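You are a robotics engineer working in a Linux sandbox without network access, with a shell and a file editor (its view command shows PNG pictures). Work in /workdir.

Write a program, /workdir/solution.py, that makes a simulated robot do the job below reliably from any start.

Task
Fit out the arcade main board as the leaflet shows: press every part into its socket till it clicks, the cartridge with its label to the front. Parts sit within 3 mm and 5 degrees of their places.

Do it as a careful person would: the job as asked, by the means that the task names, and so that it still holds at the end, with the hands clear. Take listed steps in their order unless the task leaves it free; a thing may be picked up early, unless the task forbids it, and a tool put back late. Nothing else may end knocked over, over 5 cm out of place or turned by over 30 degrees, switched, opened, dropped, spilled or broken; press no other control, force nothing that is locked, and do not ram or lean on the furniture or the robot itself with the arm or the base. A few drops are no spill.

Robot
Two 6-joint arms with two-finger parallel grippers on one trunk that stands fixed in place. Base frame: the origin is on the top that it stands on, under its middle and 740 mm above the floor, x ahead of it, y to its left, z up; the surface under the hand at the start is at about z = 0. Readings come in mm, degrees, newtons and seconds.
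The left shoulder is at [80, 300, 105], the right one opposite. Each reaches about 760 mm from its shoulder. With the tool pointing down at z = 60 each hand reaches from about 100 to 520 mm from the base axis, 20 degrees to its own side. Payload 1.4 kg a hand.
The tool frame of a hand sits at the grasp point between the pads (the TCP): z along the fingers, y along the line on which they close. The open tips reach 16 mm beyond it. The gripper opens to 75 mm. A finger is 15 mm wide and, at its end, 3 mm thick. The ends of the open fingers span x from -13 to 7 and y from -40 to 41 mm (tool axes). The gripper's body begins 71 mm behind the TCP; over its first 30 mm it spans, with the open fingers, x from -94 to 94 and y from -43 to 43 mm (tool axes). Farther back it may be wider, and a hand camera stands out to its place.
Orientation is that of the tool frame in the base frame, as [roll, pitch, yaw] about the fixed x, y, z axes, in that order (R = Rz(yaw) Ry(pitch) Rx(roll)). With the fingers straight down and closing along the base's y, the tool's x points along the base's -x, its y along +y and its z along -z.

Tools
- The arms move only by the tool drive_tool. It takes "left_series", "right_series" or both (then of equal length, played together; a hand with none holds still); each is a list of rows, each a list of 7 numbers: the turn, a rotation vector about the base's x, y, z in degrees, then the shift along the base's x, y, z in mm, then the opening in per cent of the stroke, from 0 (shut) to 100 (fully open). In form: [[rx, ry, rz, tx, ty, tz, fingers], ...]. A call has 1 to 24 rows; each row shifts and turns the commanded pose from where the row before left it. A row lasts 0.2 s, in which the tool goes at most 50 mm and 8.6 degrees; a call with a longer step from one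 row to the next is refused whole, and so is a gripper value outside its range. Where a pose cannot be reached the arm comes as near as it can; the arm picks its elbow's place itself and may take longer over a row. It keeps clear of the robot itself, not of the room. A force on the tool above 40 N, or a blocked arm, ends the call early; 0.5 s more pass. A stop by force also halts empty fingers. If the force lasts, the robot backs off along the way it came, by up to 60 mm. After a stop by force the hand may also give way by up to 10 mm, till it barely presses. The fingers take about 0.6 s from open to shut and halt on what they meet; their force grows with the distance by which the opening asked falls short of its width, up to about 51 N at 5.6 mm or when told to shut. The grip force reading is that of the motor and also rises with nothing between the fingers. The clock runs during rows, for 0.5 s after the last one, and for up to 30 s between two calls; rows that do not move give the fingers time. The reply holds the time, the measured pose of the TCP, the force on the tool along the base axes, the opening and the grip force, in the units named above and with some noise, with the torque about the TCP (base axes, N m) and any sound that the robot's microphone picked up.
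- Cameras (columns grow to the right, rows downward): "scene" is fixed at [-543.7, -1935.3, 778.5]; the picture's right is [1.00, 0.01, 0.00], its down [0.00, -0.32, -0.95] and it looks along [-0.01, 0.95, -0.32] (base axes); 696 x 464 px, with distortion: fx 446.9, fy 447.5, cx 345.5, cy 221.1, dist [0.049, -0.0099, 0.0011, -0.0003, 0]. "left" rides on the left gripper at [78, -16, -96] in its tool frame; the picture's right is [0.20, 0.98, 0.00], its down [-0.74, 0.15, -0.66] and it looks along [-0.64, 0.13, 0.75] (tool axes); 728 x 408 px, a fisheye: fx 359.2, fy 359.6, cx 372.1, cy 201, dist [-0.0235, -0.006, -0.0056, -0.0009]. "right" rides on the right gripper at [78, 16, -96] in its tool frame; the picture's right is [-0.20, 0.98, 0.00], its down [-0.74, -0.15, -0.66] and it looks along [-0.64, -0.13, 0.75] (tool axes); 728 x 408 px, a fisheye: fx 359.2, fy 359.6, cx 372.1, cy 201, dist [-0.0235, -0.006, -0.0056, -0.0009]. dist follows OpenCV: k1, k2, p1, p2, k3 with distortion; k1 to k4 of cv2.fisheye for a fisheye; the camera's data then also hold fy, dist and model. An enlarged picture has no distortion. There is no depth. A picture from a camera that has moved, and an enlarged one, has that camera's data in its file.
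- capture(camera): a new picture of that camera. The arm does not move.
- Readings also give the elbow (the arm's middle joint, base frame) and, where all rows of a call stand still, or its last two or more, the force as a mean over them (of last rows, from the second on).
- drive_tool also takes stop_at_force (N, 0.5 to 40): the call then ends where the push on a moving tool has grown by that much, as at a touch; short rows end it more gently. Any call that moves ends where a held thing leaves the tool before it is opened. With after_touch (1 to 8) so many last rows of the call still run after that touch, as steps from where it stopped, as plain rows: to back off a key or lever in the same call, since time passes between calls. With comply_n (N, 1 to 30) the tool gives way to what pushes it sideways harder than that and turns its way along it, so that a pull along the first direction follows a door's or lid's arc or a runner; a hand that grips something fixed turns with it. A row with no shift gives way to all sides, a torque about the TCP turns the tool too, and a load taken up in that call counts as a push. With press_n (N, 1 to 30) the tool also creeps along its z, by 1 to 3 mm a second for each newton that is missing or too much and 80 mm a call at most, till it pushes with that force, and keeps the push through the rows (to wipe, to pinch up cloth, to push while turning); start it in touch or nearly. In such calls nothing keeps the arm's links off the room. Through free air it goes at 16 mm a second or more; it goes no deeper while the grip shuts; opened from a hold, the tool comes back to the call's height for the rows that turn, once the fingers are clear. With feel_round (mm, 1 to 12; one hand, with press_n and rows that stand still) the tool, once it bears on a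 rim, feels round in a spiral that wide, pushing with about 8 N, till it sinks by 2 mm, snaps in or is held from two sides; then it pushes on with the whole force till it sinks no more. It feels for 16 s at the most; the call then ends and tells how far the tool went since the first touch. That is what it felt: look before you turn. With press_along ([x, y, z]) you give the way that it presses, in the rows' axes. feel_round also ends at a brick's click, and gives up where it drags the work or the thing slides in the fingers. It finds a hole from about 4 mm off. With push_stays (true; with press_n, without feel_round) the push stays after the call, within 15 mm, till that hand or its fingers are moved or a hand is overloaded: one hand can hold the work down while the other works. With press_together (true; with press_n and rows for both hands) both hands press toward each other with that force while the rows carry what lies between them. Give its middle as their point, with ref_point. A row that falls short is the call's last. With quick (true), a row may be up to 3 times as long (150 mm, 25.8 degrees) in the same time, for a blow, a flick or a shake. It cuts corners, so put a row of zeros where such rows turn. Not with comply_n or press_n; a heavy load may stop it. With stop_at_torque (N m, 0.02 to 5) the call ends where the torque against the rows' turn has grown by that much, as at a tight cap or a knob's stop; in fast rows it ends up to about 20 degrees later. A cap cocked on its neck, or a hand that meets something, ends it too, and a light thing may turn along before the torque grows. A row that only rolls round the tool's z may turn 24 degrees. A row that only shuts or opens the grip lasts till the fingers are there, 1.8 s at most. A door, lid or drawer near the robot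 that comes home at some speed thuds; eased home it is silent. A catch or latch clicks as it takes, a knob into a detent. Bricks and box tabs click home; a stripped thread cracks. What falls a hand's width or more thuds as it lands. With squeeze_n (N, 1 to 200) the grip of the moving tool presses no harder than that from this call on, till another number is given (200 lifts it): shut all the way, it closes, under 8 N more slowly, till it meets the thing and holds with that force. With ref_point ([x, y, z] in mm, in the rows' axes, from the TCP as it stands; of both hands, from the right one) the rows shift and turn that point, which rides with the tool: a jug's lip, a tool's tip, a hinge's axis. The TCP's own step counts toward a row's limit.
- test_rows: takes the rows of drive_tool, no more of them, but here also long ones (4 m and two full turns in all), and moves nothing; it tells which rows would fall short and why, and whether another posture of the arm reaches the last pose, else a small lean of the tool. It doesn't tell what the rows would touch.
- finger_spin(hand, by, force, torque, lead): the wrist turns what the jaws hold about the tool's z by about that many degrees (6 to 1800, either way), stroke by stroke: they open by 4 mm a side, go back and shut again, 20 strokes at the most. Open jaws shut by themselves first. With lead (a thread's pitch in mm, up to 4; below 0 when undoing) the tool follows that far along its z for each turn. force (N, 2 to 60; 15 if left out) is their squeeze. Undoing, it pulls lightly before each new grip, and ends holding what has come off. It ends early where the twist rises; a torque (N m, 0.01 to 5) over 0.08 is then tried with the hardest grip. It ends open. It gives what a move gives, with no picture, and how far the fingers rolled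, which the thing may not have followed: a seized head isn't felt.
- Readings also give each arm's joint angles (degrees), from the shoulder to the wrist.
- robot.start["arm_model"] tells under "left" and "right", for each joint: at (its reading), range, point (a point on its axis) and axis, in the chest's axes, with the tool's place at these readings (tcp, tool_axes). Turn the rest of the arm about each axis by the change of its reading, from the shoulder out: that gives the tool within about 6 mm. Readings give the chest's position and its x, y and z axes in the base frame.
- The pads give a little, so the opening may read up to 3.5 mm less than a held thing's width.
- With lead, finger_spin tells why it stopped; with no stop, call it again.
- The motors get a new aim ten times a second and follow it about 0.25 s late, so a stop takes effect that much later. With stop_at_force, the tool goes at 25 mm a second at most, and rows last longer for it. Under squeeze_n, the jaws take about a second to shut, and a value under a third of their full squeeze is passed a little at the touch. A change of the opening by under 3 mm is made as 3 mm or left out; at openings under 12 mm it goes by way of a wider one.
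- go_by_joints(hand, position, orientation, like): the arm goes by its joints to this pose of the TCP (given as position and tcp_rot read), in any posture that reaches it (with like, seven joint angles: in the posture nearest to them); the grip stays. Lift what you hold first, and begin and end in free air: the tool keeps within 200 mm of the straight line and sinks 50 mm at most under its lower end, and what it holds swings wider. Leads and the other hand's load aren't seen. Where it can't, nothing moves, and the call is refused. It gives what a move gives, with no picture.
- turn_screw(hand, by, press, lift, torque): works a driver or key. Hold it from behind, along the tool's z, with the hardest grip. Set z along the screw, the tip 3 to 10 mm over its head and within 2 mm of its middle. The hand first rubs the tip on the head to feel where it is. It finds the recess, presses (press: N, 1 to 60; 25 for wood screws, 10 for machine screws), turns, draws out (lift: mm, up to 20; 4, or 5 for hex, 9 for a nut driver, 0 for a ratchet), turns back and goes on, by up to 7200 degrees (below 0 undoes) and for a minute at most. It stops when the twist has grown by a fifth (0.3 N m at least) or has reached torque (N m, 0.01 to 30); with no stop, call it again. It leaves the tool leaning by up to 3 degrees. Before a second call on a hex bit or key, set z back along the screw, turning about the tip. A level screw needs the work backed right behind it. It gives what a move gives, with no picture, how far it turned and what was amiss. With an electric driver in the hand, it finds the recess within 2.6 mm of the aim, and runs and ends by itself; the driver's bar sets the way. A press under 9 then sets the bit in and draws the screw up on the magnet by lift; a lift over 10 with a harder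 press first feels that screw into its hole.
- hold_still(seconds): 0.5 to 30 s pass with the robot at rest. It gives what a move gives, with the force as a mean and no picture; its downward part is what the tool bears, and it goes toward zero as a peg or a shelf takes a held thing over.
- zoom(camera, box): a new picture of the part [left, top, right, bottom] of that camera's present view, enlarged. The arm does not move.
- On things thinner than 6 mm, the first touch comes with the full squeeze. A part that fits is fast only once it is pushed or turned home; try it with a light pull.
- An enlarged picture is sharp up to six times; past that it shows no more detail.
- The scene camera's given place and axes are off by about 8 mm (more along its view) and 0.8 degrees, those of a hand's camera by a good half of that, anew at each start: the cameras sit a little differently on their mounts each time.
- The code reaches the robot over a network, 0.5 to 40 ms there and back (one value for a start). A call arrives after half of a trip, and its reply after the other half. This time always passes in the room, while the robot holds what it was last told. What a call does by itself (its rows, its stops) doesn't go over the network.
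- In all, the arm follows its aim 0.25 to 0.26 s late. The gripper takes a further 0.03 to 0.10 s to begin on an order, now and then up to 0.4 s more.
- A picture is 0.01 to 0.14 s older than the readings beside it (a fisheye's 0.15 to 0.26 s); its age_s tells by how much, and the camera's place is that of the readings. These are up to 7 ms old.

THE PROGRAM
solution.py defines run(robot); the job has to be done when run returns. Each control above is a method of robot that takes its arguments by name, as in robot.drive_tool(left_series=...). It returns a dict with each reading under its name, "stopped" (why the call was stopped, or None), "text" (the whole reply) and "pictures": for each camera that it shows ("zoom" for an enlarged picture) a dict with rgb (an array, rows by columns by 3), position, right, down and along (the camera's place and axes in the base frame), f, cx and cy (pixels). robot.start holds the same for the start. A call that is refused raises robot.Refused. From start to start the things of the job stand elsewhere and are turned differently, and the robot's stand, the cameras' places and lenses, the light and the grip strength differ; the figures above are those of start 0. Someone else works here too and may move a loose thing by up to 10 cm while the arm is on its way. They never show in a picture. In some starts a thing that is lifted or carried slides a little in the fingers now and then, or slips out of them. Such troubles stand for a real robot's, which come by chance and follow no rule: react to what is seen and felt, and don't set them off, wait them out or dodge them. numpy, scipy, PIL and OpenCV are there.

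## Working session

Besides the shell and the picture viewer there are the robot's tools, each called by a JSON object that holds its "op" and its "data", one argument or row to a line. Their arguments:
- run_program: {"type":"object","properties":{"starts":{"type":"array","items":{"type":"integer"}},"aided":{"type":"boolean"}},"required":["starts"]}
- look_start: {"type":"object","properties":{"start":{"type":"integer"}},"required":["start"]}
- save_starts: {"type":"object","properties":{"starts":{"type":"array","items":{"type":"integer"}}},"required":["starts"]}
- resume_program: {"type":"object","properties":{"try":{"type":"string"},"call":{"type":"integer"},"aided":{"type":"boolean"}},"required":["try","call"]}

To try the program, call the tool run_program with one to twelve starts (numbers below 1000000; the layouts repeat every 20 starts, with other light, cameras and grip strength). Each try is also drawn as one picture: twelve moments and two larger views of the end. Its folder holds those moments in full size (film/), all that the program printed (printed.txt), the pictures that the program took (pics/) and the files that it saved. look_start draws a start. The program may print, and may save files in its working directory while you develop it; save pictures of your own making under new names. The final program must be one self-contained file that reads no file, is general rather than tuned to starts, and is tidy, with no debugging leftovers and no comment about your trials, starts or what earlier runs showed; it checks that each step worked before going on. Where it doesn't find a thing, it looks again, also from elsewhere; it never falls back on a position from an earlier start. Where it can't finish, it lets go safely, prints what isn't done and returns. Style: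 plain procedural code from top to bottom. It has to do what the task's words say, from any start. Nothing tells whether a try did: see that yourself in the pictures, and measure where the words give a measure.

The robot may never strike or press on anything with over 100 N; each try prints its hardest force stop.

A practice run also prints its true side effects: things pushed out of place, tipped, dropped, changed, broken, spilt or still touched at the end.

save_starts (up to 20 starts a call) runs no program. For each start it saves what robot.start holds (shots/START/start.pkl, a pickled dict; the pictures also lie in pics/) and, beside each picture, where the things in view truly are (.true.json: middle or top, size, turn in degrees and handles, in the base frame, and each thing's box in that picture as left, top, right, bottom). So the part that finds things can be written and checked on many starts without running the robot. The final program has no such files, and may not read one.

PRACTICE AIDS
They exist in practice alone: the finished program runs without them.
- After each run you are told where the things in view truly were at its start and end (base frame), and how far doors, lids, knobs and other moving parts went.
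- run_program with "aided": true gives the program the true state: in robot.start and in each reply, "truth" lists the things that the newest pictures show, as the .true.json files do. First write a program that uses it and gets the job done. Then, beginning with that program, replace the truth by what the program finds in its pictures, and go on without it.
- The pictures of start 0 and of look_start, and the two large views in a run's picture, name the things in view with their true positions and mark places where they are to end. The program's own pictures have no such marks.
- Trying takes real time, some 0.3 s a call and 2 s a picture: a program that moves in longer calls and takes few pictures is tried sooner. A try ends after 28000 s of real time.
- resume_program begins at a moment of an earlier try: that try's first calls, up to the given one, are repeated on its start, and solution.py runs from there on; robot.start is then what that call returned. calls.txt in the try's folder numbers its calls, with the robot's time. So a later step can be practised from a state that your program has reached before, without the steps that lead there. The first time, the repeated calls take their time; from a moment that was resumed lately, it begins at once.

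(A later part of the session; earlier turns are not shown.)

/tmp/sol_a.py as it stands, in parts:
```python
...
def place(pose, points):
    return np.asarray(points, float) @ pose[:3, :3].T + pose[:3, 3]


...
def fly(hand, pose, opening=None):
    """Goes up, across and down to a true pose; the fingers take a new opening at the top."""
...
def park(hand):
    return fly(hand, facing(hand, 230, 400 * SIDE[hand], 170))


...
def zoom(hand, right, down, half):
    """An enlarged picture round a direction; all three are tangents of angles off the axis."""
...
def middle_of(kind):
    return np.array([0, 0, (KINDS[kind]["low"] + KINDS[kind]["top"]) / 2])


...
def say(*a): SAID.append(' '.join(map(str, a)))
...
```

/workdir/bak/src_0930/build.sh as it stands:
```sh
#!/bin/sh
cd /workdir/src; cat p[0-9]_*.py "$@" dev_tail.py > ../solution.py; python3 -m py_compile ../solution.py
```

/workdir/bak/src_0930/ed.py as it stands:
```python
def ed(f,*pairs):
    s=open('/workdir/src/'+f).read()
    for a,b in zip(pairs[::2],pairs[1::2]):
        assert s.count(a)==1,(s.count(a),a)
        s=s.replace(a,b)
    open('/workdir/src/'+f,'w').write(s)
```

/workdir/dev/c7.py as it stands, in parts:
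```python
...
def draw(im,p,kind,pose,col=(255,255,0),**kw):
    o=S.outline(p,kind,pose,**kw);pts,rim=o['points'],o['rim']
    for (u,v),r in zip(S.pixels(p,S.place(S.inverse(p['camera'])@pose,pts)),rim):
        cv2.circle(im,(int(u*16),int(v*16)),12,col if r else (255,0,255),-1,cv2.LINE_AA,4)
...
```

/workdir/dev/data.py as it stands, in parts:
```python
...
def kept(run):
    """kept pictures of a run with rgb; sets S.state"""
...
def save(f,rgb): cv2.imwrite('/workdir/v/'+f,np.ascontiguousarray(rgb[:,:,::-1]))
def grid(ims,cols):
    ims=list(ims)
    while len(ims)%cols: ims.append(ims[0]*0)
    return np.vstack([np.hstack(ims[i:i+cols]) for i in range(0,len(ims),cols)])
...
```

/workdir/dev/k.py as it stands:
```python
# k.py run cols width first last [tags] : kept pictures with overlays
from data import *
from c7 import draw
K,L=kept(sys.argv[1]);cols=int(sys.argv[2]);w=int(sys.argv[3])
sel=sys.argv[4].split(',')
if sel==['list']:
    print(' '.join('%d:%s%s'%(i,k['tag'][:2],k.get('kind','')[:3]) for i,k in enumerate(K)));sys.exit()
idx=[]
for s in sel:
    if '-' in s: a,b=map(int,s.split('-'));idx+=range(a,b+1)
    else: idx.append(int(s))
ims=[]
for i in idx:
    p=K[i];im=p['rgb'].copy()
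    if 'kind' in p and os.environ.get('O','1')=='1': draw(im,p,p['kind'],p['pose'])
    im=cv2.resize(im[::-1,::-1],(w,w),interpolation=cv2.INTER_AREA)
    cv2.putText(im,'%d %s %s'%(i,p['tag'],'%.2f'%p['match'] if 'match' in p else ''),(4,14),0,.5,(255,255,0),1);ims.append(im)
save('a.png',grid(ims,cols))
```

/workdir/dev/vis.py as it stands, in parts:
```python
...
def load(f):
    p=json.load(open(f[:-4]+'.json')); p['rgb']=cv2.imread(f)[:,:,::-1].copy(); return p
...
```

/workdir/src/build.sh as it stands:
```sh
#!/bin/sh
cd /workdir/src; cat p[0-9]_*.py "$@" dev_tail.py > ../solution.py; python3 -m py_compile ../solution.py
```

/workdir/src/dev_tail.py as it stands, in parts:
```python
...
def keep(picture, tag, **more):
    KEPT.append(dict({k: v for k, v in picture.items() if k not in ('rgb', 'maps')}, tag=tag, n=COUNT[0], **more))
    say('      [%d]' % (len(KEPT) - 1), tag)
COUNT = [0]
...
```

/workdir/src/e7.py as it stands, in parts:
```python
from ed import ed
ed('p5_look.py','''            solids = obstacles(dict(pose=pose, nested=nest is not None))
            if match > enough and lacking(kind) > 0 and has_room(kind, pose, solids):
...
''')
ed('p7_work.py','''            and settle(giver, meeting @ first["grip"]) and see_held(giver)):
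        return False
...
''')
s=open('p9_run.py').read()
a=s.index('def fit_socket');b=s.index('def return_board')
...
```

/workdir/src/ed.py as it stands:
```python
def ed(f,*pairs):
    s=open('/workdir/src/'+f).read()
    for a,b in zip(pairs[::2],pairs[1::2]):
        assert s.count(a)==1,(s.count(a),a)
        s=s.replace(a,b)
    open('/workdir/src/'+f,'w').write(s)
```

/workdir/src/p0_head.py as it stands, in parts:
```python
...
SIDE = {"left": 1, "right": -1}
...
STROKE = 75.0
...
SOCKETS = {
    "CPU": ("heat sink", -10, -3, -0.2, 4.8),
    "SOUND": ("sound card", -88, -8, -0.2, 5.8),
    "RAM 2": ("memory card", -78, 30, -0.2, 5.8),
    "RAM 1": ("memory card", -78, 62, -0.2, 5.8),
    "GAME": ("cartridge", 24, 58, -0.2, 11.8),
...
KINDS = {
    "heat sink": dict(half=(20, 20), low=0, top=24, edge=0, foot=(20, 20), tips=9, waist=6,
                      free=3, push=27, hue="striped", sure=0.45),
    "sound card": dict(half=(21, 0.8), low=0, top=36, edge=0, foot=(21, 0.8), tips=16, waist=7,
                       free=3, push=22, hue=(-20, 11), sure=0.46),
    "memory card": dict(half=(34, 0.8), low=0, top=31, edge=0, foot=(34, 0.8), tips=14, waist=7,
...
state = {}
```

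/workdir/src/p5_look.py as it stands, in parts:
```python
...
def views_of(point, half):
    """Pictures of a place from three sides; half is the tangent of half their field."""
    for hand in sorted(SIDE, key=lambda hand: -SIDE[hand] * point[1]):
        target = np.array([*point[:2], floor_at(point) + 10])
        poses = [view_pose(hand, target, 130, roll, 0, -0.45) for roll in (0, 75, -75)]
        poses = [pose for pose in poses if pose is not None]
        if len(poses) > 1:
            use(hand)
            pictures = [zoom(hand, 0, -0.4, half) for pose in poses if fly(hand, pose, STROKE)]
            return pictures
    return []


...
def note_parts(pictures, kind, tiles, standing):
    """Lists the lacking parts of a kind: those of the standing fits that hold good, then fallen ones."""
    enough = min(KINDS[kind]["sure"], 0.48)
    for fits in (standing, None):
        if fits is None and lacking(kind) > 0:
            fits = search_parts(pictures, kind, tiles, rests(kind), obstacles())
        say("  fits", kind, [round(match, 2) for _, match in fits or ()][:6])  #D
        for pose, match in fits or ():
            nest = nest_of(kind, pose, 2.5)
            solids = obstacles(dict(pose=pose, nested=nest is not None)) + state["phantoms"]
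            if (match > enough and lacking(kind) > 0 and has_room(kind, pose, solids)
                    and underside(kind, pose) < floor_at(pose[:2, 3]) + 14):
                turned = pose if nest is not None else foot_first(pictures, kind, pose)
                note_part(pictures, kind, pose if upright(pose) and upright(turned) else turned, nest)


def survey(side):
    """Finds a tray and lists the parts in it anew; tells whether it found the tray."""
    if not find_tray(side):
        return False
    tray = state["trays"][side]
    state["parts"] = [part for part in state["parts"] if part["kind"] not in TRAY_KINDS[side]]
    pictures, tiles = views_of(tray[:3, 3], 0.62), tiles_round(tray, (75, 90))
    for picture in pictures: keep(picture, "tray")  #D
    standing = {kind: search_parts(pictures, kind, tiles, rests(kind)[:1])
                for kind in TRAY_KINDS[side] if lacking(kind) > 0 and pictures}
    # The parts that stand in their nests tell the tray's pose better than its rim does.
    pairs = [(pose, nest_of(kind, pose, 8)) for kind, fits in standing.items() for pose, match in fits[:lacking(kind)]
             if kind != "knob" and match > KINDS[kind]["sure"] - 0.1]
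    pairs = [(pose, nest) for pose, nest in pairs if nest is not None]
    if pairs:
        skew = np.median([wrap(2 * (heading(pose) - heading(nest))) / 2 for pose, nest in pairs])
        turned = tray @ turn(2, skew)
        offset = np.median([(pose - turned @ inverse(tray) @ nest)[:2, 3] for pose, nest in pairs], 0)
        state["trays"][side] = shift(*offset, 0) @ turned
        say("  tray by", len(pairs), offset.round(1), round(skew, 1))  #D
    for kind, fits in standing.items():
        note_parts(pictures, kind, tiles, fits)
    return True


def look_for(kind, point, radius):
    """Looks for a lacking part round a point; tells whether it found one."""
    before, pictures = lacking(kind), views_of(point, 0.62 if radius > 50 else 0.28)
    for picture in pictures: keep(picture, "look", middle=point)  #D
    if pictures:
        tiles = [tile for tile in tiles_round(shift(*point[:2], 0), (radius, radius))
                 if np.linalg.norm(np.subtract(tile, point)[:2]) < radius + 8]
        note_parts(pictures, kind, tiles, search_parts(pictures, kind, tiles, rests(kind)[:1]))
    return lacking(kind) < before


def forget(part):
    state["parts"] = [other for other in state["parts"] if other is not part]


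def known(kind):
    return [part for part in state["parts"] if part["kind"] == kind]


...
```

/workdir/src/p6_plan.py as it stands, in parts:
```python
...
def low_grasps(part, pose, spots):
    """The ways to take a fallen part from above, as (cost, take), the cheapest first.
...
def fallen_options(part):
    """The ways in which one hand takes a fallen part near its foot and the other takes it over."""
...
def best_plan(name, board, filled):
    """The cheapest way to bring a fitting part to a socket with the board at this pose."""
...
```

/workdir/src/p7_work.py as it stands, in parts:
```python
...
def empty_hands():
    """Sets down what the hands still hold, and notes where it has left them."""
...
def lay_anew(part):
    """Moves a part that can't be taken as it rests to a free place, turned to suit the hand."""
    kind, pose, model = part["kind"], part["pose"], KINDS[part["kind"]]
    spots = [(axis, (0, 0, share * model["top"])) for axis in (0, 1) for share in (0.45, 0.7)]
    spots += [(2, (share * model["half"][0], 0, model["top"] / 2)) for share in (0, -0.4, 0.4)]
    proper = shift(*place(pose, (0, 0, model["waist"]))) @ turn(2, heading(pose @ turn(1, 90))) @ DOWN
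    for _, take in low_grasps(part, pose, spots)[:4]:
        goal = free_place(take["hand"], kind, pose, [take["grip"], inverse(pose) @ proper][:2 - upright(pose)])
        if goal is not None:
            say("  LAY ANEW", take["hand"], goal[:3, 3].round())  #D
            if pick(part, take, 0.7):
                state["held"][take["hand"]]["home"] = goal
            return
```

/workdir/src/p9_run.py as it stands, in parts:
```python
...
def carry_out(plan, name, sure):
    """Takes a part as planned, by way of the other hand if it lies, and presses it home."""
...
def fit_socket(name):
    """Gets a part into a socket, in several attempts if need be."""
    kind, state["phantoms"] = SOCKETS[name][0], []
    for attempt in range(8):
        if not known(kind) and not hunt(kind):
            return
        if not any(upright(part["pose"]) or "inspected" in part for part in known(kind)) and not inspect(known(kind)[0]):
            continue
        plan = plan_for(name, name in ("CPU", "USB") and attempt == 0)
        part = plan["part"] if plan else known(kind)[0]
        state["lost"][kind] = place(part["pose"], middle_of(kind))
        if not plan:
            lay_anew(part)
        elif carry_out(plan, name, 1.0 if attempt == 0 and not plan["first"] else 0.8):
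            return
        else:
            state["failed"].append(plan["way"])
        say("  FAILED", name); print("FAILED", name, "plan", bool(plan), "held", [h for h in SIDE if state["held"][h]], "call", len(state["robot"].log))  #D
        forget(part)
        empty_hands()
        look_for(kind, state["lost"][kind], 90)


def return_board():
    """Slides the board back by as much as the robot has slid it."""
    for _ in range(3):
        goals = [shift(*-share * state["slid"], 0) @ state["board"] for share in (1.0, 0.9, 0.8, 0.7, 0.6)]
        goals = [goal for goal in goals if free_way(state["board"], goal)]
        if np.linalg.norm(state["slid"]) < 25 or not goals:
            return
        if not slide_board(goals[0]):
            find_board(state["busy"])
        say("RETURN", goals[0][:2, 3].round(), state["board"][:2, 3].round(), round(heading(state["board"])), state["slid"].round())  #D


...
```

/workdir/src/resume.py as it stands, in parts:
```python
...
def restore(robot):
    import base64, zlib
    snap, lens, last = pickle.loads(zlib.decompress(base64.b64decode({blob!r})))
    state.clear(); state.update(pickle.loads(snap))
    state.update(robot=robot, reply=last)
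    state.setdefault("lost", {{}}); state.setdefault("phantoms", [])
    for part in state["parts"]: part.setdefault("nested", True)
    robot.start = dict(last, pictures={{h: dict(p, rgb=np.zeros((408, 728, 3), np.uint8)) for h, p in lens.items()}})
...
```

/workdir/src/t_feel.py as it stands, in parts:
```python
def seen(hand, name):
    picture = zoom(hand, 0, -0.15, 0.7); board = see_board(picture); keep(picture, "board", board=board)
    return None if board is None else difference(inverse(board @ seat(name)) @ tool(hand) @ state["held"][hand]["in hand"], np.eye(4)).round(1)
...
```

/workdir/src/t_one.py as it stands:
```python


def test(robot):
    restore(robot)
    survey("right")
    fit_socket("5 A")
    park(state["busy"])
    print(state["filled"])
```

```bash
cd /workdir/src; sed -i 's/state.setdefault("lost", {{}});/state.setdefault("lost", {{}}); state.setdefault("failed", []);/' resume.py; ./build.sh; grep -v "way" ../runs/027_start50/debug.txt | tail -12;  grep "way" ../runs/027_start50/debug.txt | tail -2; cd ../dev; cat > g1.py <<'EOF'
from data import *
import time
from c7 import draw
K,L=kept(sys.argv[1]);S.state.setdefault('failed',[]);name=sys.argv[2];kind=S.SOCKETS[name][0]
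part=S.known(kind)[-1];print(part['pose'])
t=time.time();lg=S.low_grasps(part,part['pose'],[(a,(0,0,S.KINDS[kind]['waist'])) for a in (0,1)]);print([(round(c),g['hand'],g['opening'],g['grip'][:3,0].round(1)) for c,g in lg],time.time()-t)
t=time.time();o=S.fallen_options(part);print({k:(round(v['cost']),v['take']['grip'][2,3].round(1)) for k,v in o.items()},time.time()-t)
part.pop('options',None);p=S.best_plan(name,S.state['board'],S.state['filled']);print(p['cost'],p.get('way'))
ims=[]
for V in K[-3:]:
    im=V['rgb'].copy();draw(im,V,kind,part['pose']);ims.append(cv2.resize(im[::-1,::-1],(500,500)))
save('a.png',grid(ims,3))
EOF
python3 g1.py 027_start50 "5 A"
```

```text
  fits orange fuse [np.float64(0.28), np.float64(0.24), np.float64(0.19)]
  fits orange fuse [np.float64(0.55), np.float64(0.51), np.float64(0.38), np.float64(0.36), np.float64(0.34), np.float64(0.3)]
  found orange fuse [ 278.5 -249.7    8.3] heading 135 tilt 89 
  fits red fuse [np.float64(0.69), np.float64(0.37), np.float64(0.32)]
  found red fuse [ 286.4 -288.7    5. ] heading -142 tilt 0 
  fits red fuse []
      [3] look
      [4] look
      [5] look
  fits orange fuse [np.float64(0.26), np.float64(0.25)]
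  fits orange fuse [np.float64(0.54), np.float64(0.54), np.float64(0.42), np.float64(0.39), np.float64(0.33), np.float64(0.33)]
  found orange fuse [ 278.1 -251.1    7.8] heading 136 tilt 87 
      way 0 0 0 match 0.49 signs 0.05 gap -0.1 score 0.55 tilt 87
      way 0 180 0 match 0.48 signs -0.13 gap -0.3 score 0.34 tilt 93
[[  -0.72   -0.02    0.7   278.11]
 [   0.7    -0.05    0.72 -251.1 ]
 [   0.02    1.      0.05    7.78]
 [   0.      0.      0.      1.  ]]
[] 0.05114865303039551
{} 0.09835267066955566
1000.0 None
```

View /workdir/v/a.png

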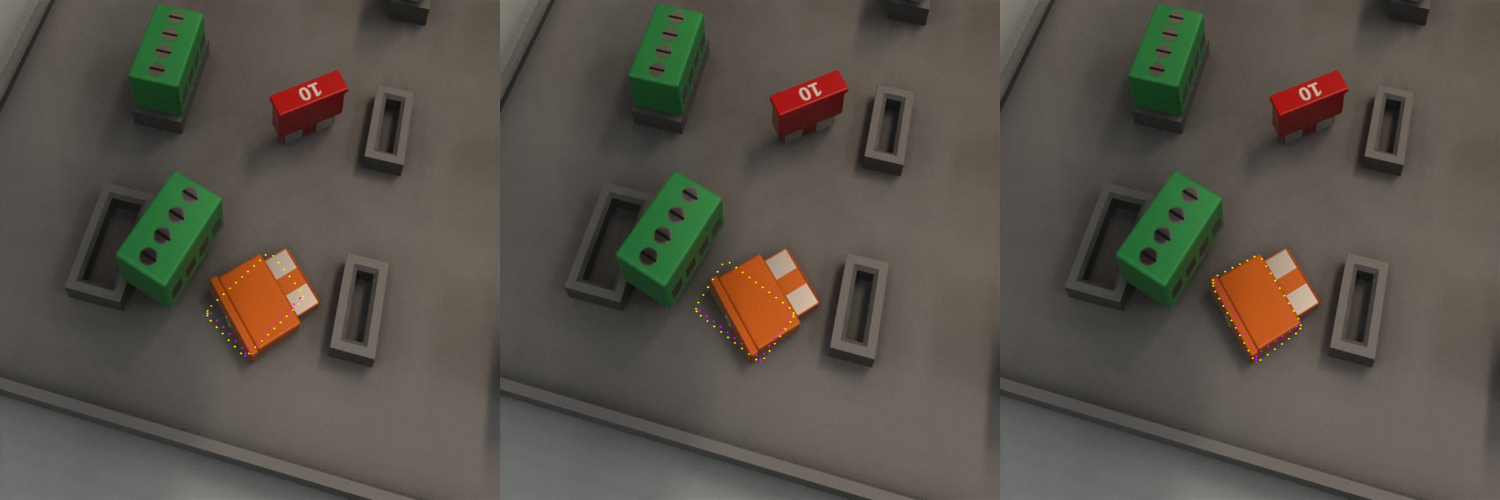

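```bash
cd /workdir/src; python3 - <<'EOF'
from ed import ed
ed('p5_look.py','''            pictures = [zoom(hand, 0, -0.4, half) for pose in poses if fly(hand, pose, STROKE)]
            return pictures
''','''            return [zoom(hand, 0, -0.4, half) for pose in poses if fly(hand, pose, STROKE)]
''','''    for picture in pictures: keep(picture, "tray")  #D
''','''    for i, picture in enumerate(pictures): keep(picture, "tray", n=COUNT[0] - len(pictures) + 1 + i)  #D
''','''    for picture in pictures: keep(picture, "look", middle=point)  #D
''','''    for i, picture in enumerate(pictures): keep(picture, "look", middle=point, n=COUNT[0] - len(pictures) + 1 + i)  #D
''','''[round(match, 2) for _, match in fits or ()][:6])''','''[round(float(match), 2) for _, match in fits or ()][:6])''')
ed('dev_tail.py','''tag=tag, n=COUNT[0], **more))''','''tag=tag, **{'n': COUNT[0], **more}))''')
EOF
./build.sh; cd ../dev; cat > g2.py <<'EOF'
from data import *
import time
K,L=kept(sys.argv[1]);S.state.setdefault('failed',[]);name=sys.argv[2];kind=S.SOCKETS[name][0]
part=S.known(kind)[-1]
def show(spots):
    lg=S.low_grasps(part,part['pose'],spots);print([(round(c),g['hand'],g['opening'],g['grip'][:3,0].round(1).tolist()) for c,g in lg]);return lg
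m=S.KINDS[kind]
spots=[(axis,(0,0,share*m['top'])) for axis in (0,1) for share in (0.45,0.7)]+[(2,(share*m['half'][0],0,m['top']/2)) for share in (0,-.4,.4)]
lg=show(spots)
S.state['parts']=[p for p in S.state['parts'] if p['kind']!='plug']
lg=show(spots);show([(a,(0,0,m['waist'])) for a in (0,1)])
t=time.time();o=S.fallen_options(part);print({k:(round(v['cost']),float(v['take']['grip'][2,3].round(1))) for k,v in o.items()},time.time()-t)
part.pop('options',None);p=S.best_plan(name,S.state['board'],S.state['filled']);print(p['cost'],p.get('way'))
EOF
python3 g2.py 027_start50 "5 A"
```

```text
[]
[(7, 'right', 25, [-0.0, 0.1, -1.0]), (18, 'right', 31, [-0.0, -0.3, -1.0]), (25, 'right', 28, [1.0, -0.0, 0.0]), (30, 'right', 28, [0.9, -0.3, 0.0]), (35, 'right', 31, [-0.0, 0.4, -0.9])]
[]
{} 0.09241008758544922
1000.0 None
```

```bash
cd /workdir/src; python3 - <<'EOF'
from ed import ed
ed('p7_work.py','''    """Moves a part that can't be taken as it rests to a free place, turned to suit the hand."""''',
'''    """Takes a part up any way it can, bound for a free place and a handier turn; tells whether it tried."""''',
'''                state["held"][take["hand"]]["home"] = goal
            return
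''','''                state["held"][take["hand"]]["home"] = goal
            return True
    return False


def find_again(part):
    """Sets down what the hands still hold, and looks for the part where it was left or last seen."""
    kind = part["kind"]
    forget(part)
    state["lost"][kind] = place(part["pose"], middle_of(kind))
    empty_hands()
    look_for(kind, state["lost"][kind], 90)
''')
s=open('p9_run.py').read()
a=s.index('        part = plan["part"] if plan else');b=s.index('def return_board')
s=s[:a]+'''        if plan is None:
            # The part can't be taken as it rests: it is moved, or else what hems it in.
            spot = known(kind)[0]["pose"][:3, 3]
            near = sorted(state["parts"], key=lambda part: np.linalg.norm(part["pose"][:3, 3] - spot))[:3]
            find_again(next((part for part in near if lay_anew(part)), near[0]))
        elif carry_out(plan, name, 1.0 if attempt == 0 and not plan["first"] else 0.8):
            return
        else:
            say("  FAILED", name); print("FAILED", name, "held", [h for h in SIDE if state["held"][h]], "call", len(state["robot"].log))  #D
            state["failed"].append(plan["way"])
            find_again(plan["part"])


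'''+s[b:]
open('p9_run.py','w').write(s)
EOF
python3 resume.py 023_start50 CPU t_one.py
```

```text
resume at call 60
```

{"op": "resume_program", "data": {
  "try": "runs/023_start50",
  "call": 60
}}

```text
start 50: the program ran to its end; ended at 508 s after 154 calls; force stops 0; side effects: none; picture: runs/028_start50/film.png
truly, at the start (base frame, mm): arcade main board middle [255.0, -25.0, 16.0], turned -76.0 degrees; volume knob middle [320.0, -343.0, 14.0], turned -90.0 degrees; large heat sink middle [225.0, 193.0, 17.0], turned -90.0 degrees; memory card middle [336.0, 271.0, 21.0], turned -90.0 degrees; memory card middle [280.0, 271.0, 21.0], turned -90.0 degrees; sound card middle [220.0, 277.0, 23.0], turned -90.0 degrees; blue relay middle [210.0, -247.0, 20.0], turned -90.0 degrees; blue relay middle [210.0, -295.0, 20.0], turned -90.0 degrees; blue relay middle [210.0, -343.0, 20.0], turned -90.0 degrees; red fuse middle [280.0, -291.0, 16.0], turned 37.0 degrees; orange fuse middle [280.0, -244.0, 8.0], turned 135.0 degrees; terminal plug middle [304.0, -248.0, 17.0], turned -107.0 degrees; terminal plug middle [320.0, -295.0, 17.0], turned -90.0 degrees; wireless dongle middle [258.0, -343.0, 23.0], turned -90.0 degrees; game cartridge middle [315.0, 190.0, 36.0], turned -90.0 degrees; component tray middle [270.0, -295.0, 7.0], turned -90.0 degrees
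truly, at the end (base frame, mm): arcade main board middle [255.0, -25.0, 16.0], turned -76.0 degrees; volume knob middle [320.0, -343.0, 14.0], turned -90.0 degrees; large heat sink middle [225.0, 193.0, 17.0], turned -90.0 degrees; memory card middle [336.0, 271.0, 21.0], turned -90.0 degrees; memory card middle [280.0, 271.0, 21.0], turned -90.0 degrees; sound card middle [220.0, 277.0, 23.0], turned -90.0 degrees; blue relay middle [210.0, -247.0, 20.0], turned -90.0 degrees; blue relay middle [210.0, -295.0, 20.0], turned -90.0 degrees; blue relay middle [210.0, -343.0, 20.0], turned -90.0 degrees; red fuse middle [280.0, -291.0, 16.0], turned 38.0 degrees; orange fuse middle [213.0, -83.0, 26.0], turned -76.0 degrees; terminal plug middle [121.0, -122.0, 12.0], turned -67.0 degrees; terminal plug middle [320.0, -295.0, 17.0], turned -90.0 degrees; wireless dongle middle [258.0, -343.0, 23.0], turned -90.0 degrees; game cartridge middle [315.0, 190.0, 36.0], turned -90.0 degrees; yellow t-shirt middle [249.0, 467.0, 32.0], its own corners (two of the hem, then the upper outer ends) [[245.0, 546.0, 1.0], [253.0, 474.0, 1.0], [151.0, 418.0, 1.0], [326.0, 522.0, 1.0]], the middle of its top edge [227.0, 383.0, 5.0], 20% lying open
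['5 A']
pecks 5 A:0/6- 5 A:1/22 | slips 1 stops 1 calls 154 pics 48
```

```bash
cd /workdir/dev; grep -v "^      \[\|way\|fits" ../runs/028_start50/debug.txt | tail -n +11 | cut -c1-170; python3 k.py 028_start50 1 1 list
```

```text
  found red fuse [ 286.6 -289.3    5. ] heading -142 tilt 0 
  found orange fuse [ 277.6 -250.1    9. ] heading 135 tilt 92 
5 A 1000 None  call 21
  LAY ANEW right [ 130. -119.    0.]
    standing 0.80 [-0.  -0.  -0.1 -0.1 -0.2 -0. ] z 5.0
    standing 0.76 [-0.  -0.  -0.1  0.2  0.6 -0.1] z 4.9
    standing 0.72 [-0.  -0.  -0.1 -0.3  0.6 -0.1] z 4.8
    miss [ 1.   0.5 -0.3]
    lifted [ 0.1 -0.   0.3  0.4 -0.1  0. ] [0.2, -1.0, 0.1]
    held 0.61 [-0.   0.6  0.   0.3  0.7 -0. ] 0.65 [-0.   1.1 -0.   0.3  1.   0. ]  23.0
  found plug [ 129.9 -123.3    0. ] heading -67 tilt 0 
5 A 1000 None  call 46
  LAY ANEW right [144. 128.   4.]
    standing 0.58 [ 0.5 -0.3 -0.1  0.9 -0.2 -0.1] z 8.9
    standing 0.60 [-0.2  0.2 -0.7 -0.1  0.1 -0. ] z 8.9
    standing 0.60 [-0.4  0.3 -0.1  0.2  0.8  0. ] z 8.9
    miss [-0.7  0.1  1. ]
    lifted [-0.1 -0.1 -0.3  0.  -0.4  0.4] [-2.1, -0.2, -0.8]
    held 0.49 [-0.1  0.4  0.1 -0.1 -0.1 -0.1] 0.57 [-0.1  4.3  0.2  0.1 -0.  -1.5] SLIP 18.9
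  found orange fuse [143.4 128.4   3.8] heading 77 tilt 91 
  found orange fuse [143.6 128.    6. ] heading 78 tilt 89 
5 A 130 ('5 A', 'right', 2, 0) FIRST call 83
   meeting 18
    standing 0.54 [-0.   0.4  0.7 -1.   1.  -0.1] z 5.8
    standing 0.51 [-0.4  0.2  0.9 -0.2 -1.  -0.1] z 5.8
    standing 0.53 [-0.2 -0.3  0.5 -0.4  0.7  0.1] z 5.9
    miss [-0.3  0.2  0.3]
    lifted [-0.2 -0.2 -0.2  0.1 -0.1 -0.1] [1.5, -0.6, -0.6]
    held 0.47 [ 0.1 -0.1 -0.1 -0.4 -0.2 -0. ] 0.51 [ 0.1 -4.3 -0.1 -0.2 -0.2 -1.7]  17.8
    held 0.50 [ 0.  -0.1 -0.1 -0.1 -0.1 -0. ] 0.53 [ 0.  -5.7 -0.1 -0.3 -0.1 -1.2]  17.8
    offered 0.72 [-0.3  1.3 -4.4  4.   6.  -4.1]
    offered 0.60 [-0.2 -0.2  0.1 -1.3  0.4  2.6]
    offered 0.66 [ 0.1  0.1 -0.1 -0.   0.   0.1]
    offered 0.75 [ 0.1  0.1 -0.   0.6  0.1 -0.9]
    miss [-0.5 -1.1 -0.9]
    held 0.47 [-0.1  0.3  0.1 -0.2  1.4  0. ] 0.49 [-0.1  3.4  0.1  0.9  1.5 -0.4]  5.4
    held 0.42 [-0.1 -0.1  0.1 -0.2  0.1 -0. ] 0.45 [-0.1  2.1  0.1  0.6  0.2 -0.5]  5.4
    held 0.47 [-0.1 -0.   0.1 -0.   0.  -0. ] 0.49 [-0.1  2.6  0.1  0.8  0.1 -0.2]  5.4
    hover [-0.3  0.9  0.1]
    hover [0.1 0.5 0.1]
    down [-0.   0.6  9.8] [-0.3, 0.1, 6.2]
    push 6 [ 2.3 -1.1  8.3] of 7.0 [-1.5, -1.6, 4.1]
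    rest [ 2.2 -1.2  8.9] attempt 0 
    held 0.45 [-0.1  0.   0.1  0.  -0.1 -0. ] 0.46 [-0.1  2.7  0.1  1.   0.  -0.5]  5.4
    hover [ 1.5 -0.2 -0.9]
    hover [-0.9 -0.6 -1.5]
    hover [-1.2  0.8  0. ]
    hover [ 1.9 -0.4 -0.3]
    down [ 0.8 -0.3  7.6] [0.7, 1.5, 2.7]
    push 6 [ 0.7 -0.5  6.3] of 7.0 [1.1, 0.5, 4.8]
    push 12 [ 0.7 -0.4  4.2] of 7.0 [1.2, 1.7, 11.6]
       heard: snap
    push 17 [-0.2 -1.7 -0.2] of 7.0 [-1.6, -3.5, 15.8]
    rest [ 0.2 -0.8  0.7] attempt 1 CLICK
   DRIVE ['right hand out of reach, approached as far as the arm can: row 11 (row 11: joint 4 at its end (1 is at the shoulder); short by 6.0 mm and 2.0 degrees)', "right
0:tr 1:tr 2:tr 3:lo 4:lo 5:lo 6:stplu 7:stplu 8:stplu 9:heplu 10:lo 11:lo 12:lo 13:stora 14:stora 15:stora 16:heora 17:lo 18:lo 19:lo 20:lo 21:lo 22:lo 23:stora 24:stora 25:stora 26:heora 27:heora 28:ofora 29:ofora 30:ofora 31:ofora 32:heora 33:bo 34:heora 35:bo 36:heora 37:bo 38:bo 39:bo 40:toora 41:heora 42:bo 43:bo 44:bo 45:bo
```

```bash
cd /workdir/dev; python3 k.py 028_start50 5 320 15,16,25,26,27,28,29,30,31,32
```

```text
(no output)
```

View /workdir/v/a.png

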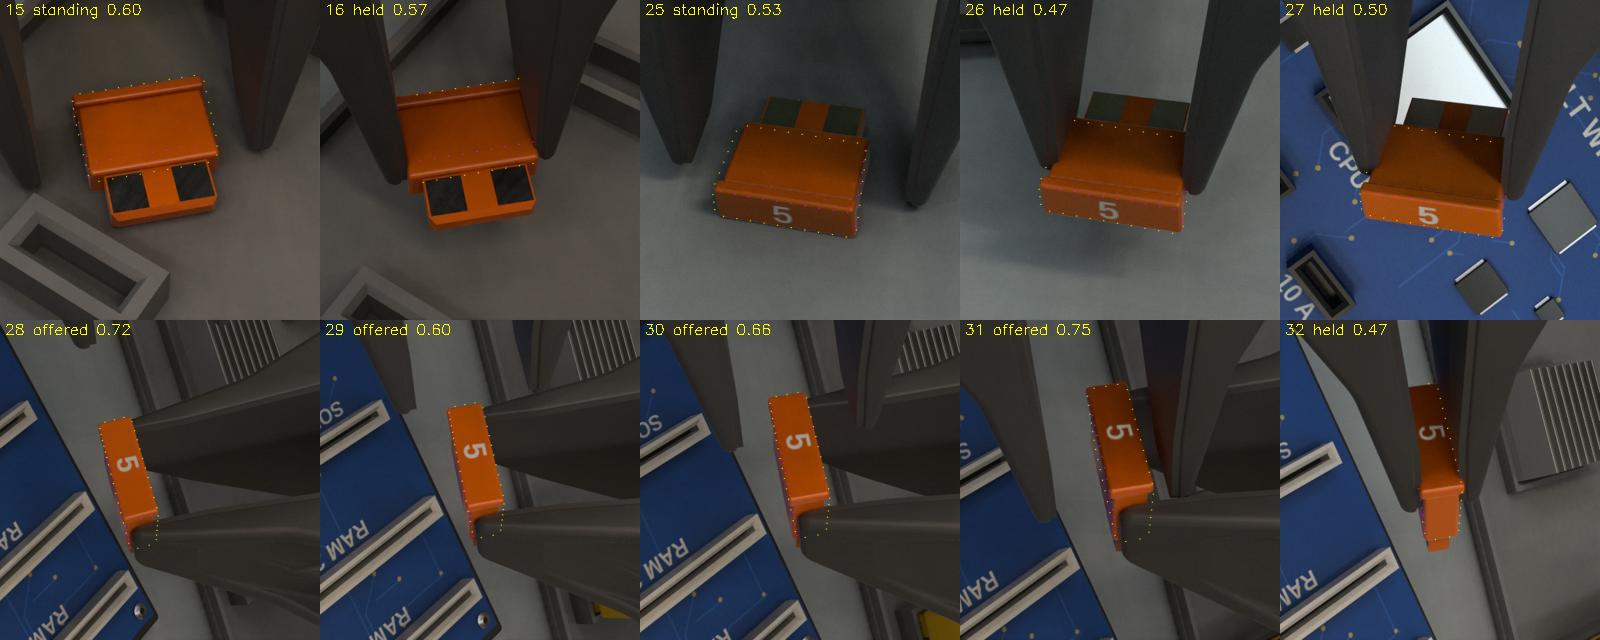

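```bash
cd /workdir/src; cat > t_all.py <<'EOF'


def test(robot):
    restore(robot)
    state["parts"] = []
    survey("right"); survey("left")
    for name in SOCKETS: fit_socket(name)
    return_board()
    park(state["busy"])
    print([n for n in SOCKETS if n not in state["filled"]])
EOF
python3 resume.py 025_start57 END t_all.py; tail -3 ../runs/025_start57/calls.txt | cut -c1-100
```

```text
267 618.8 s zoom
268 624.2 s drive_tool
269 626.9 s drive_tool
Traceback (most recent call last):
  File "/workdir/src/resume.py", line 6, in <module>
    lens={h:{k:v for k,v in L['start']['pictures'][h].items() if k in ('f','fy','cx','cy','dist','model')} for h in ('left','right')}
                            ~~~~~~~~~~~~~~~~~~~~~~^^^
KeyError: 'left'
```

```bash
cd /workdir/src; python3 - <<'EOF'
from ed import ed
ed('resume.py','''lens={h:{k:v for k,v in L['start']['pictures'][h].items()''','''import os,glob
L0=L if 'left' in L['start']['pictures'] else pickle.load(open(f'/workdir/runs/{os.environ["LENS"]}/log.pkl','rb'))
lens={h:{k:v for k,v in L0['start']['pictures'][h].items()''')
EOF
LENS=024_start57 OFF=60 python3 resume.py 025_start57 END t_all.py
```

```text
resume at call 269
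```

{"op": "resume_program", "data": {
  "try": "runs/025_start57",
  "call": 269
}}

```text
start 57: the program ran to its end; ended at 4540 s after 1879 calls; force stops 1, the hardest at 40 N; side effects: none; picture: runs/029_start57/film.png
truly, at the start (base frame, mm): arcade main board middle [312.0, -39.0, 16.0], turned -84.0 degrees; volume knob middle [370.0, -343.0, 14.0], turned -90.0 degrees; large heat sink middle [278.0, 204.0, 17.0], turned -94.0 degrees; memory card middle [394.0, 274.0, 21.0], turned -94.0 degrees; memory card middle [338.0, 278.0, 21.0], turned -94.0 degrees; sound card middle [279.0, 288.0, 23.0], turned -94.0 degrees; blue relay middle [260.0, -247.0, 20.0], turned -90.0 degrees; blue relay middle [260.0, -295.0, 20.0], turned -90.0 degrees; blue relay middle [260.0, -343.0, 20.0], turned -90.0 degrees; red fuse middle [308.0, -295.0, 16.0], turned -90.0 degrees; orange fuse middle [308.0, -247.0, 16.0], turned -90.0 degrees; terminal plug middle [370.0, -247.0, 17.0], turned -90.0 degrees; terminal plug middle [342.0, -285.0, 17.0], turned -180.0 degrees; wireless dongle middle [308.0, -343.0, 23.0], turned -90.0 degrees; game cartridge middle [367.0, 195.0, 36.0], turned -94.0 degrees; card tray middle [326.0, 243.0, 7.0], turned -94.0 degrees
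truly, at the end (base frame, mm): arcade main board middle [291.0, -31.0, 16.0], turned -86.0 degrees; volume knob middle [237.0, -124.0, 32.0], turned 162.0 degrees; large heat sink middle [287.0, -21.0, 28.0], turned -86.0 degrees; memory card middle [342.0, 133.0, 2.0], turned 172.0 degrees; memory card middle [318.0, 229.0, 8.0], turned -59.0 degrees; sound card middle [138.0, 231.0, 2.0], turned 179.0 degrees; blue relay middle [235.0, -7.0, 31.0], turned -86.0 degrees; blue relay middle [233.0, 28.0, 31.0], turned -87.0 degrees; blue relay middle [231.0, 64.0, 31.0], turned 93.0 degrees; red fuse middle [236.0, -45.0, 27.0], turned 94.0 degrees; orange fuse middle [238.0, -79.0, 27.0], turned 93.0 degrees; terminal plug middle [303.0, -316.0, 12.0], turned -30.0 degrees; terminal plug middle [311.0, -126.0, 28.0], turned -86.0 degrees; wireless dongle middle [271.0, -128.0, 34.0], turned 94.0 degrees; game cartridge middle [431.0, 111.0, 28.0], turned 7.0 degrees; yellow t-shirt middle [299.0, 467.0, 32.0], its own corners (two of the hem, then the upper outer ends) [[295.0, 546.0, 1.0], [303.0, 474.0, 1.0], [201.0, 418.0, 1.0], [376.0, 522.0, 1.0]], the middle of its top edge [277.0, 383.0, 5.0], 20% lying open
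FAILED SOUND held [] call 142
FAILED SOUND held [] call 150
FAILED USB held [] call 442
FAILED USB held [] call 498
FAILED USB held [] call 523
FAILED KEYS held ['right'] call 710
FAILED KEYS held ['right'] call 753
FAILED KEYS held ['right'] call 795
FAILED KEYS held [] call 832
FAILED KEYS held ['right'] call 869
FAILED KEYS held ['right'] call 1068
FAILED KEYS held [] call 1085
FAILED KEYS held ['right'] call 1268
FAILED K1 held [] call 1390
FAILED 10 A held [] call 1779
['SOUND', 'RAM 2', 'RAM 1', 'GAME', 'KEYS']
pecks USB:0/6- USB:1/22- USB:2/22- USB:3/22 KEYS:0/22- KEYS:1/22- KEYS:2/22- KEYS:3/22- KEYS:4/22- KEYS:5/22- KEYS:6/22- KEYS:7/22- KEYS:8/22- KEYS:9/22- KEYS:10/22- KEYS:11/22- KEYS:12/22- KEYS:13/22- KEYS:14/22- KEYS:15/22- KEYS:16/22- KEYS:17/22- KEYS:18/22- KEYS:19/22- | slips 13 stops 221 calls 1879 pics 576
```

```bash
cd /workdir/dev; grep -v "^      \[\|way " ../runs/029_start57/debug.txt | cut -c1-150 | awk '/^USB/{exit} {print}' | grep -v "^  fits.*\[\]" | uniq -c | cut -c5- | head -150
```

```text
  1 tray 0.88 [ 300.  -297.5] -90
  1   fits dongle [0.26, 0.25, 0.24, 0.22, 0.17]
  1   fits dongle [0.34, 0.32, 0.3, 0.28, 0.28, 0.27]
  1   fits plug [0.43, 0.41, 0.24, 0.19, 0.17]
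  1   fits plug [0.65, 0.61, 0.58, 0.56, 0.55, 0.52]
  1   found plug [ 279.5 -330.8    8.3] heading 149 tilt 62 
  1   found plug [ 312.5 -336.2   12. ] heading 15 tilt 90 
  1   fits relay [0.65, 0.64, 0.45, 0.29, 0.24]
  1   found relay [ 328.4 -284.2   34.2] heading 156 tilt 179 
  1   found relay [ 222.8 -231.8   21.3] heading -104 tilt 90 
  1   fits relay [0.65, 0.65, 0.57, 0.57, 0.57, 0.57]
  1   found relay [ 323.5 -253.3   14. ] heading 149 tilt 90 
  1   fits knob [0.41, 0.33, 0.31, 0.26, 0.23]
  1   found knob [ 221.6 -317.2    5. ] heading 0 tilt 0 
  1   fits orange fuse [0.2, 0.2]
  1   fits orange fuse [0.21, 0.21]
  1   fits red fuse [0.3, 0.2, 0.19, 0.15]
  1   fits red fuse [0.66, 0.48, 0.46, 0.43, 0.43, 0.4]
  1   found red fuse [ 263.9 -263.7    7.9] heading 165 tilt 89 
  1 tray 0.89 [314.7 247.5] -94
  1   fits heat sink [0.22, 0.22, 0.21, 0.2, 0.18]
  1   fits heat sink [0.16]
  1   fits memory card [0.29, 0.26, 0.26, 0.25, 0.22]
  1   fits memory card [0.42, 0.34, 0.32, 0.31, 0.3, 0.29]
  1   fits cartridge [0.19, 0.18, 0.18, 0.15, 0.15]
  1   fits cartridge [0.25, 0.24, 0.24, 0.24, 0.23, 0.23]
  1 tray 0.89 [314.6 246. ] -94
  1   fits heat sink [0.22, 0.22, 0.21, 0.21, 0.21]
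  1   fits heat sink [0.17, 0.15]
  1   fits memory card [0.34, 0.31, 0.28, 0.27, 0.25]
  1   fits memory card [0.48, 0.46, 0.39, 0.37, 0.32, 0.31]
  1   found memory card [298.3 221.1  -6.9] heading -59 tilt 3 
  1   found memory card [311.7 229.7  -1.6] heading -59 tilt 6 
  1   fits cartridge [0.2, 0.2, 0.17, 0.16, 0.16]
  1   fits cartridge [0.26, 0.25, 0.23, 0.23, 0.19]
  1   fits heat sink [0.2, 0.2, 0.2, 0.18, 0.14]
  1   fits heat sink [0.65, 0.4, 0.29, 0.28, 0.21]
  1   found heat sink [247.6 110.3   0. ] heading -100 tilt 0 
  1 CPU 1 ('CPU', 'left', 0, 0)  call 54
  1     standing 0.60 [ 0.1 -0.  -0.1 -1.3  0.2 -0.1] z -0.1
  1     standing 0.56 [ 0.1 -0.   0.  -0.2  0.9 -0.1] z -0.2
  1     standing 0.56 [ 0.  -0.  -0.1 -0.7 -0.8 -0.1] z -0.3
  1     miss [-0.3 -0.7  0.4]
  1     lifted [ 0.   0.1  0.1 -0.4 -0.1 -0.7] [-0.6, -0.3, -1.3]
  1     held 0.65 [-0.   0.4  0.   0.1 -0.5  0. ] 0.66 [-0.   0.3  0.  -0.1 -0.5  0.3]  39.0
  1     held 0.66 [-0.   0.1  0.   0.  -0.   0. ] 0.67 [-0.   0.1  0.  -0.1 -0.   0.1]  39.0
  1     held 0.67 [ 0.  -0.1  0.  -0.1  0.   0. ] 0.67 [ 0.  -0.2  0.  -0.2  0.   0.1]  39.0
  1     hover [ 1.3 -0.2 -0.2]
  1     hover [-0.2 -0.3 -0.5]
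  1     down [-0.4  1.1  3.5] [-0.5, -0.2, -0.5]
  1     push 6 [-0.5  1.3  0.6] of 5.0 [-1.5, 1.5, 2.9]
  1     push 12 [-0.4  0.5 -0.6] of 5.0 [-1.3, 1.9, 11.5]
  1        heard: snap
  1     push 17 [ 0.6 -1.3 -2.2] of 5.0 [-1.3, 1.6, 16.3]
  1     rest [ 0.3 -0.2 -0.2] attempt 0 CLICK
  1 tray 0.88 [314.2 245.7] -93
  1   fits memory card [0.28, 0.26, 0.25, 0.25, 0.21]
  1   fits memory card [0.59, 0.43, 0.37, 0.35, 0.32, 0.31]
  1   fits cartridge [0.19, 0.18, 0.18, 0.18, 0.15]
  1   fits cartridge [0.25, 0.24, 0.24, 0.23, 0.23, 0.22]
  1   fits sound card [0.26, 0.26, 0.25, 0.21, 0.18]
  1   fits sound card [0.74, 0.74, 0.63, 0.34, 0.33, 0.28]
  1   found sound card [130.6 212.7   1.2] heading 179 tilt 90 
  1    DRIVE ['right hand out of reach, approached as far as the arm can: row 18 (row 18: the arm would meet the other arm; short by 9.0 mm and 2.0 degree
  1    DRIVE ['right hand out of reach, approached as far as the arm can: row 10 (row 10: the arm would meet the other arm; short by 3.0 mm and 6.0 degree
  1   fits sound card [0.5, 0.4, 0.28]
  1   found sound card [121.2 233.4   0. ] heading -2 tilt 0 
  1 SOUND 0 ('SOUND', 'left', 0, 0)  call 138
  1    DRIVE ["left hand out of reach, approached as far as the arm can: row 15 (row 15: the arm would meet the robot's body; short by 6.0 mm and 2.0 degr
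  1   FAILED SOUND
  1    DRIVE ['right hand out of reach, approached as far as the arm can: row 3 (row 3: the arm would meet the other arm; short by 3.0 mm and 4.0 degrees)
  1   fits sound card [0.55, 0.38, 0.37, 0.35, 0.31]
  1   found sound card [128.6 225.7   0. ] heading -1 tilt 0 
  1 SOUND 8 ('SOUND', 'left', 0, -10)  call 148
  1    DRIVE ['right hand out of reach, approached as far as the arm can: row 2 (row 2: the arm would meet the other arm; short by 22.0 mm and 4.0 degrees
  1    DRIVE ['left hand out of reach, approached as far as the arm can: row 1 (row 1: the arm would meet the other arm; short by 1.0 mm and 6.0 degrees)'
  1   FAILED SOUND
  5    DRIVE ['left hand out of reach, approached as far as the arm can: row 1 (row 1: the arm would meet the other arm; short by 1.0 mm and 6.0 degrees)'
  1    DRIVE ['left hand out of reach, approached as far as the arm can: row 1 (row 1: the arm would meet the other arm; short by 2.0 mm and 6.0 degrees)'
  2    DRIVE ['left hand out of reach, approached as far as the arm can: row 1 (row 1: the arm would meet the other arm; short by 1.0 mm and 6.0 degrees)'
  1 tray 0.53 [315.8 247.1] -93
  1    DRIVE ['left hand out of reach, approached as far as the arm can: row 1 (row 1: the arm would meet the other arm; short by 1.0 mm and 6.0 degrees)'
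  1 tray 0.55 [581.  503.2] -76
  1    DRIVE ['left hand out of reach, approached as far as the arm can: row 1 (row 1: the arm would meet the other arm; short by 1.0 mm and 6.0 degrees)'
  1 tray 0.56 [581.  503.2] -76
  1    DRIVE ['left hand out of reach, approached as far as the arm can: row 1 (row 1: the arm would meet the other arm; short by 1.0 mm and 6.0 degrees)'
  1 tray 0.57 [580.6 502.9] -78
  1    DRIVE ['left hand out of reach, approached as far as the arm can: row 1 (row 1: the arm would meet the other arm; short by 1.0 mm and 6.0 degrees)'
  1 tray 0.58 [580.6 502.9] -78
  8    DRIVE ['left hand out of reach, approached as far as the arm can: row 1 (row 1: the arm would meet the other arm; short by 1.0 mm and 6.0 degrees)'
  1    DRIVE ['left hand out of reach, approached as far as the arm can: row 1 (row 1: the arm would meet the other arm; short by 2.0 mm and 6.0 degrees)'
  3    DRIVE ['left hand out of reach, approached as far as the arm can: row 1 (row 1: the arm would meet the other arm; short by 1.0 mm and 6.0 degrees)'
  1    DRIVE ['left hand out of reach, approached as far as the arm can: row 1 (row 1: the arm would meet the other arm; short by 2.0 mm and 6.0 degrees)'
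 23    DRIVE ['left hand out of reach, approached as far as the arm can: row 1 (row 1: the arm would meet the other arm; short by 1.0 mm and 6.0 degrees)'
  1    DRIVE ['left hand out of reach, approached as far as the arm can: row 1 (row 1: the arm would meet the other arm; short by 2.0 mm and 6.0 degrees)'
  8    DRIVE ['left hand out of reach, approached as far as the arm can: row 1 (row 1: the arm would meet the other arm; short by 1.0 mm and 6.0 degrees)'
  1    DRIVE ['left hand out of reach, approached as far as the arm can: row 1 (row 1: the arm would meet the other arm; short by 2.0 mm and 6.0 degrees)'
  2    DRIVE ['left hand out of reach, approached as far as the arm can: row 1 (row 1: the arm would meet the other arm; short by 1.0 mm and 6.0 degrees)'
  1 tray 0.53 [580.7 504.6] -76
  1    DRIVE ['left hand out of reach, approached as far as the arm can: row 1 (row 1: the arm would meet the other arm; short by 1.0 mm and 6.0 degrees)'
  1 tray 0.56 [580.3 504.4] -78
  1    DRIVE ['left hand out of reach, approached as far as the arm can: row 1 (row 1: the arm would meet the other arm; short by 1.0 mm and 6.0 degrees)'
  1 tray 0.57 [580.6 502.9] -78
  1    DRIVE ['left hand out of reach, approached as far as the arm can: row 1 (row 1: the arm would meet the other arm; short by 1.0 mm and 6.0 degrees)'
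  1 tray 0.58 [580.6 502.9] -78
  1    DRIVE ['left hand out of reach, approached as far as the arm can: row 1 (row 1: the arm would meet the other arm; short by 1.0 mm and 6.0 degrees)'
  1 tray 0.59 [580.7 504.6] -76
  1    DRIVE ['left hand out of reach, approached as far as the arm can: row 1 (row 1: the arm would meet the other arm; short by 1.0 mm and 6.0 degrees)'
  1    DRIVE ['left hand out of reach, approached as far as the arm can: row 1 (row 1: the arm would meet the other arm; short by 2.0 mm and 6.0 degrees)'
  9    DRIVE ['left hand out of reach, approached as far as the arm can: row 1 (row 1: the arm would meet the other arm; short by 1.0 mm and 6.0 degrees)'
  1    DRIVE ['left hand out of reach, approached as far as the arm can: row 1 (row 1: the arm would meet the other arm; short by 2.0 mm and 6.0 degrees)'
 12    DRIVE ['left hand out of reach, approached as far as the arm can: row 1 (row 1: the arm would meet the other arm; short by 1.0 mm and 6.0 degrees)'
  1    DRIVE ['left hand out of reach, approached as far as the arm can: row 1 (row 1: the arm would meet the other arm; short by 2.0 mm and 6.0 degrees)'
 16    DRIVE ['left hand out of reach, approached as far as the arm can: row 1 (row 1: the arm would meet the other arm; short by 1.0 mm and 6.0 degrees)'
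  1    DRIVE ['left hand out of reach, approached as far as the arm can: row 1 (row 1: the arm would meet the other arm; short by 2.0 mm and 6.0 degrees)'
  6    DRIVE ['left hand out of reach, approached as far as the arm can: row 1 (row 1: the arm would meet the other arm; short by 1.0 mm and 6.0 degrees)'
  1 tray 0.53 [315.9 248.6] -93
  1    DRIVE ['left hand out of reach, approached as far as the arm can: row 1 (row 1: the arm would meet the other arm; short by 1.0 mm and 6.0 degrees)'
  1 tray 0.55 [580.7 504.6] -76
  1    DRIVE ['left hand out of reach, approached as far as the arm can: row 1 (row 1: the arm would meet the other arm; short by 1.0 mm and 6.0 degrees)'
  1 tray 0.56 [580.6 502.9] -78
  1    DRIVE ['left hand out of reach, approached as far as the arm can: row 1 (row 1: the arm would meet the other arm; short by 1.0 mm and 6.0 degrees)'
  1 tray 0.57 [580.6 502.9] -78
  1    DRIVE ['left hand out of reach, approached as far as the arm can: row 1 (row 1: the arm would meet the other arm; short by 1.0 mm and 6.0 degrees)'
  1 tray 0.58 [580.7 504.6] -76
 26    DRIVE ['left hand out of reach, approached as far as the arm can: row 1 (row 1: the arm would meet the other arm; short by 1.0 mm and 6.0 degrees)'
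  2    DRIVE ['left hand out of reach, approached as far as the arm can: row 1 (row 1: the arm would meet the other arm; short by 2.0 mm and 6.0 degrees)'
 10    DRIVE ['left hand out of reach, approached as far as the arm can: row 1 (row 1: the arm would meet the other arm; short by 1.0 mm and 6.0 degrees)'
  2    DRIVE ['left hand out of reach, approached as far as the arm can: row 1 (row 1: the arm would meet the other arm; short by 2.0 mm and 6.0 degrees)'
  4    DRIVE ['left hand out of reach, approached as far as the arm can: row 1 (row 1: the arm would meet the other arm; short by 1.0 mm and 6.0 degrees)'
  1    DRIVE ['left hand out of reach, approached as far as the arm can: row 1 (row 1: the arm would meet the other arm; short by 2.0 mm and 6.0 degrees)'
  3    DRIVE ['left hand out of reach, approached as far as the arm can: row 1 (row 1: the arm would meet the other arm; short by 1.0 mm and 6.0 degrees)'
  1 tray 0.53 [315.9 248.6] -93
  1    DRIVE ['left hand out of reach, approached as far as the arm can: row 1 (row 1: the arm would meet the other arm; short by 1.0 mm and 6.0 degrees)'
  1 tray 0.55 [580.3 502.8] -80
  1    DRIVE ['left hand out of reach, approached as far as the arm can: row 1 (row 1: the arm would meet the other arm; short by 1.0 mm and 6.0 degrees)'
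  1 tray 0.56 [580.3 504.4] -78
  1    DRIVE ['left hand out of reach, approached as far as the arm can: row 1 (row 1: the arm would meet the other arm; short by 1.0 mm and 6.0 degrees)'
  1 tray 0.58 [580.3 504.4] -78
  1    DRIVE ['left hand out of reach, approached as far as the arm can: row 1 (row 1: the arm would meet the other arm; short by 1.0 mm and 6.0 degrees)'
  1 tray 0.58 [580.3 504.4] -78
  8    DRIVE ['left hand out of reach, approached as far as the arm can: row 1 (row 1: the arm would meet the other arm; short by 1.0 mm and 6.0 degrees)'
  1    DRIVE ['left hand out of reach, approached as far as the arm can: row 1 (row 1: the arm would meet the other arm; short by 2.0 mm and 6.0 degrees)'
 17    DRIVE ['left hand out of reach, approached as far as the arm can: row 1 (row 1: the arm would meet the other arm; short by 1.0 mm and 6.0 degrees)'
  1    DRIVE ['left hand out of reach, approached as far as the arm can: row 1 (row 1: the arm would meet the other arm; short by 2.0 mm and 6.0 degrees)'
 12    DRIVE ['left hand out of reach, approached as far as the arm can: row 1 (row 1: the arm would meet the other arm; short by 1.0 mm and 6.0 degrees)'
  1    DRIVE ['left hand out of reach, approached as far as the arm can: row 1 (row 1: the arm would meet the other arm; short by 2.0 mm and 6.0 degrees)'
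  2    DRIVE ['left hand out of reach, approached as far as the arm can: row 1 (row 1: the arm would meet the other arm; short by 1.0 mm and 6.0 degrees)'
  1    DRIVE ['left hand out of reach, approached as far as the arm can: row 3 (row 3: the arm would meet the other arm; short by 5.0 mm and 2.0 degrees)'
  1 tray 0.88 [ 300.  -297.5] -90
```

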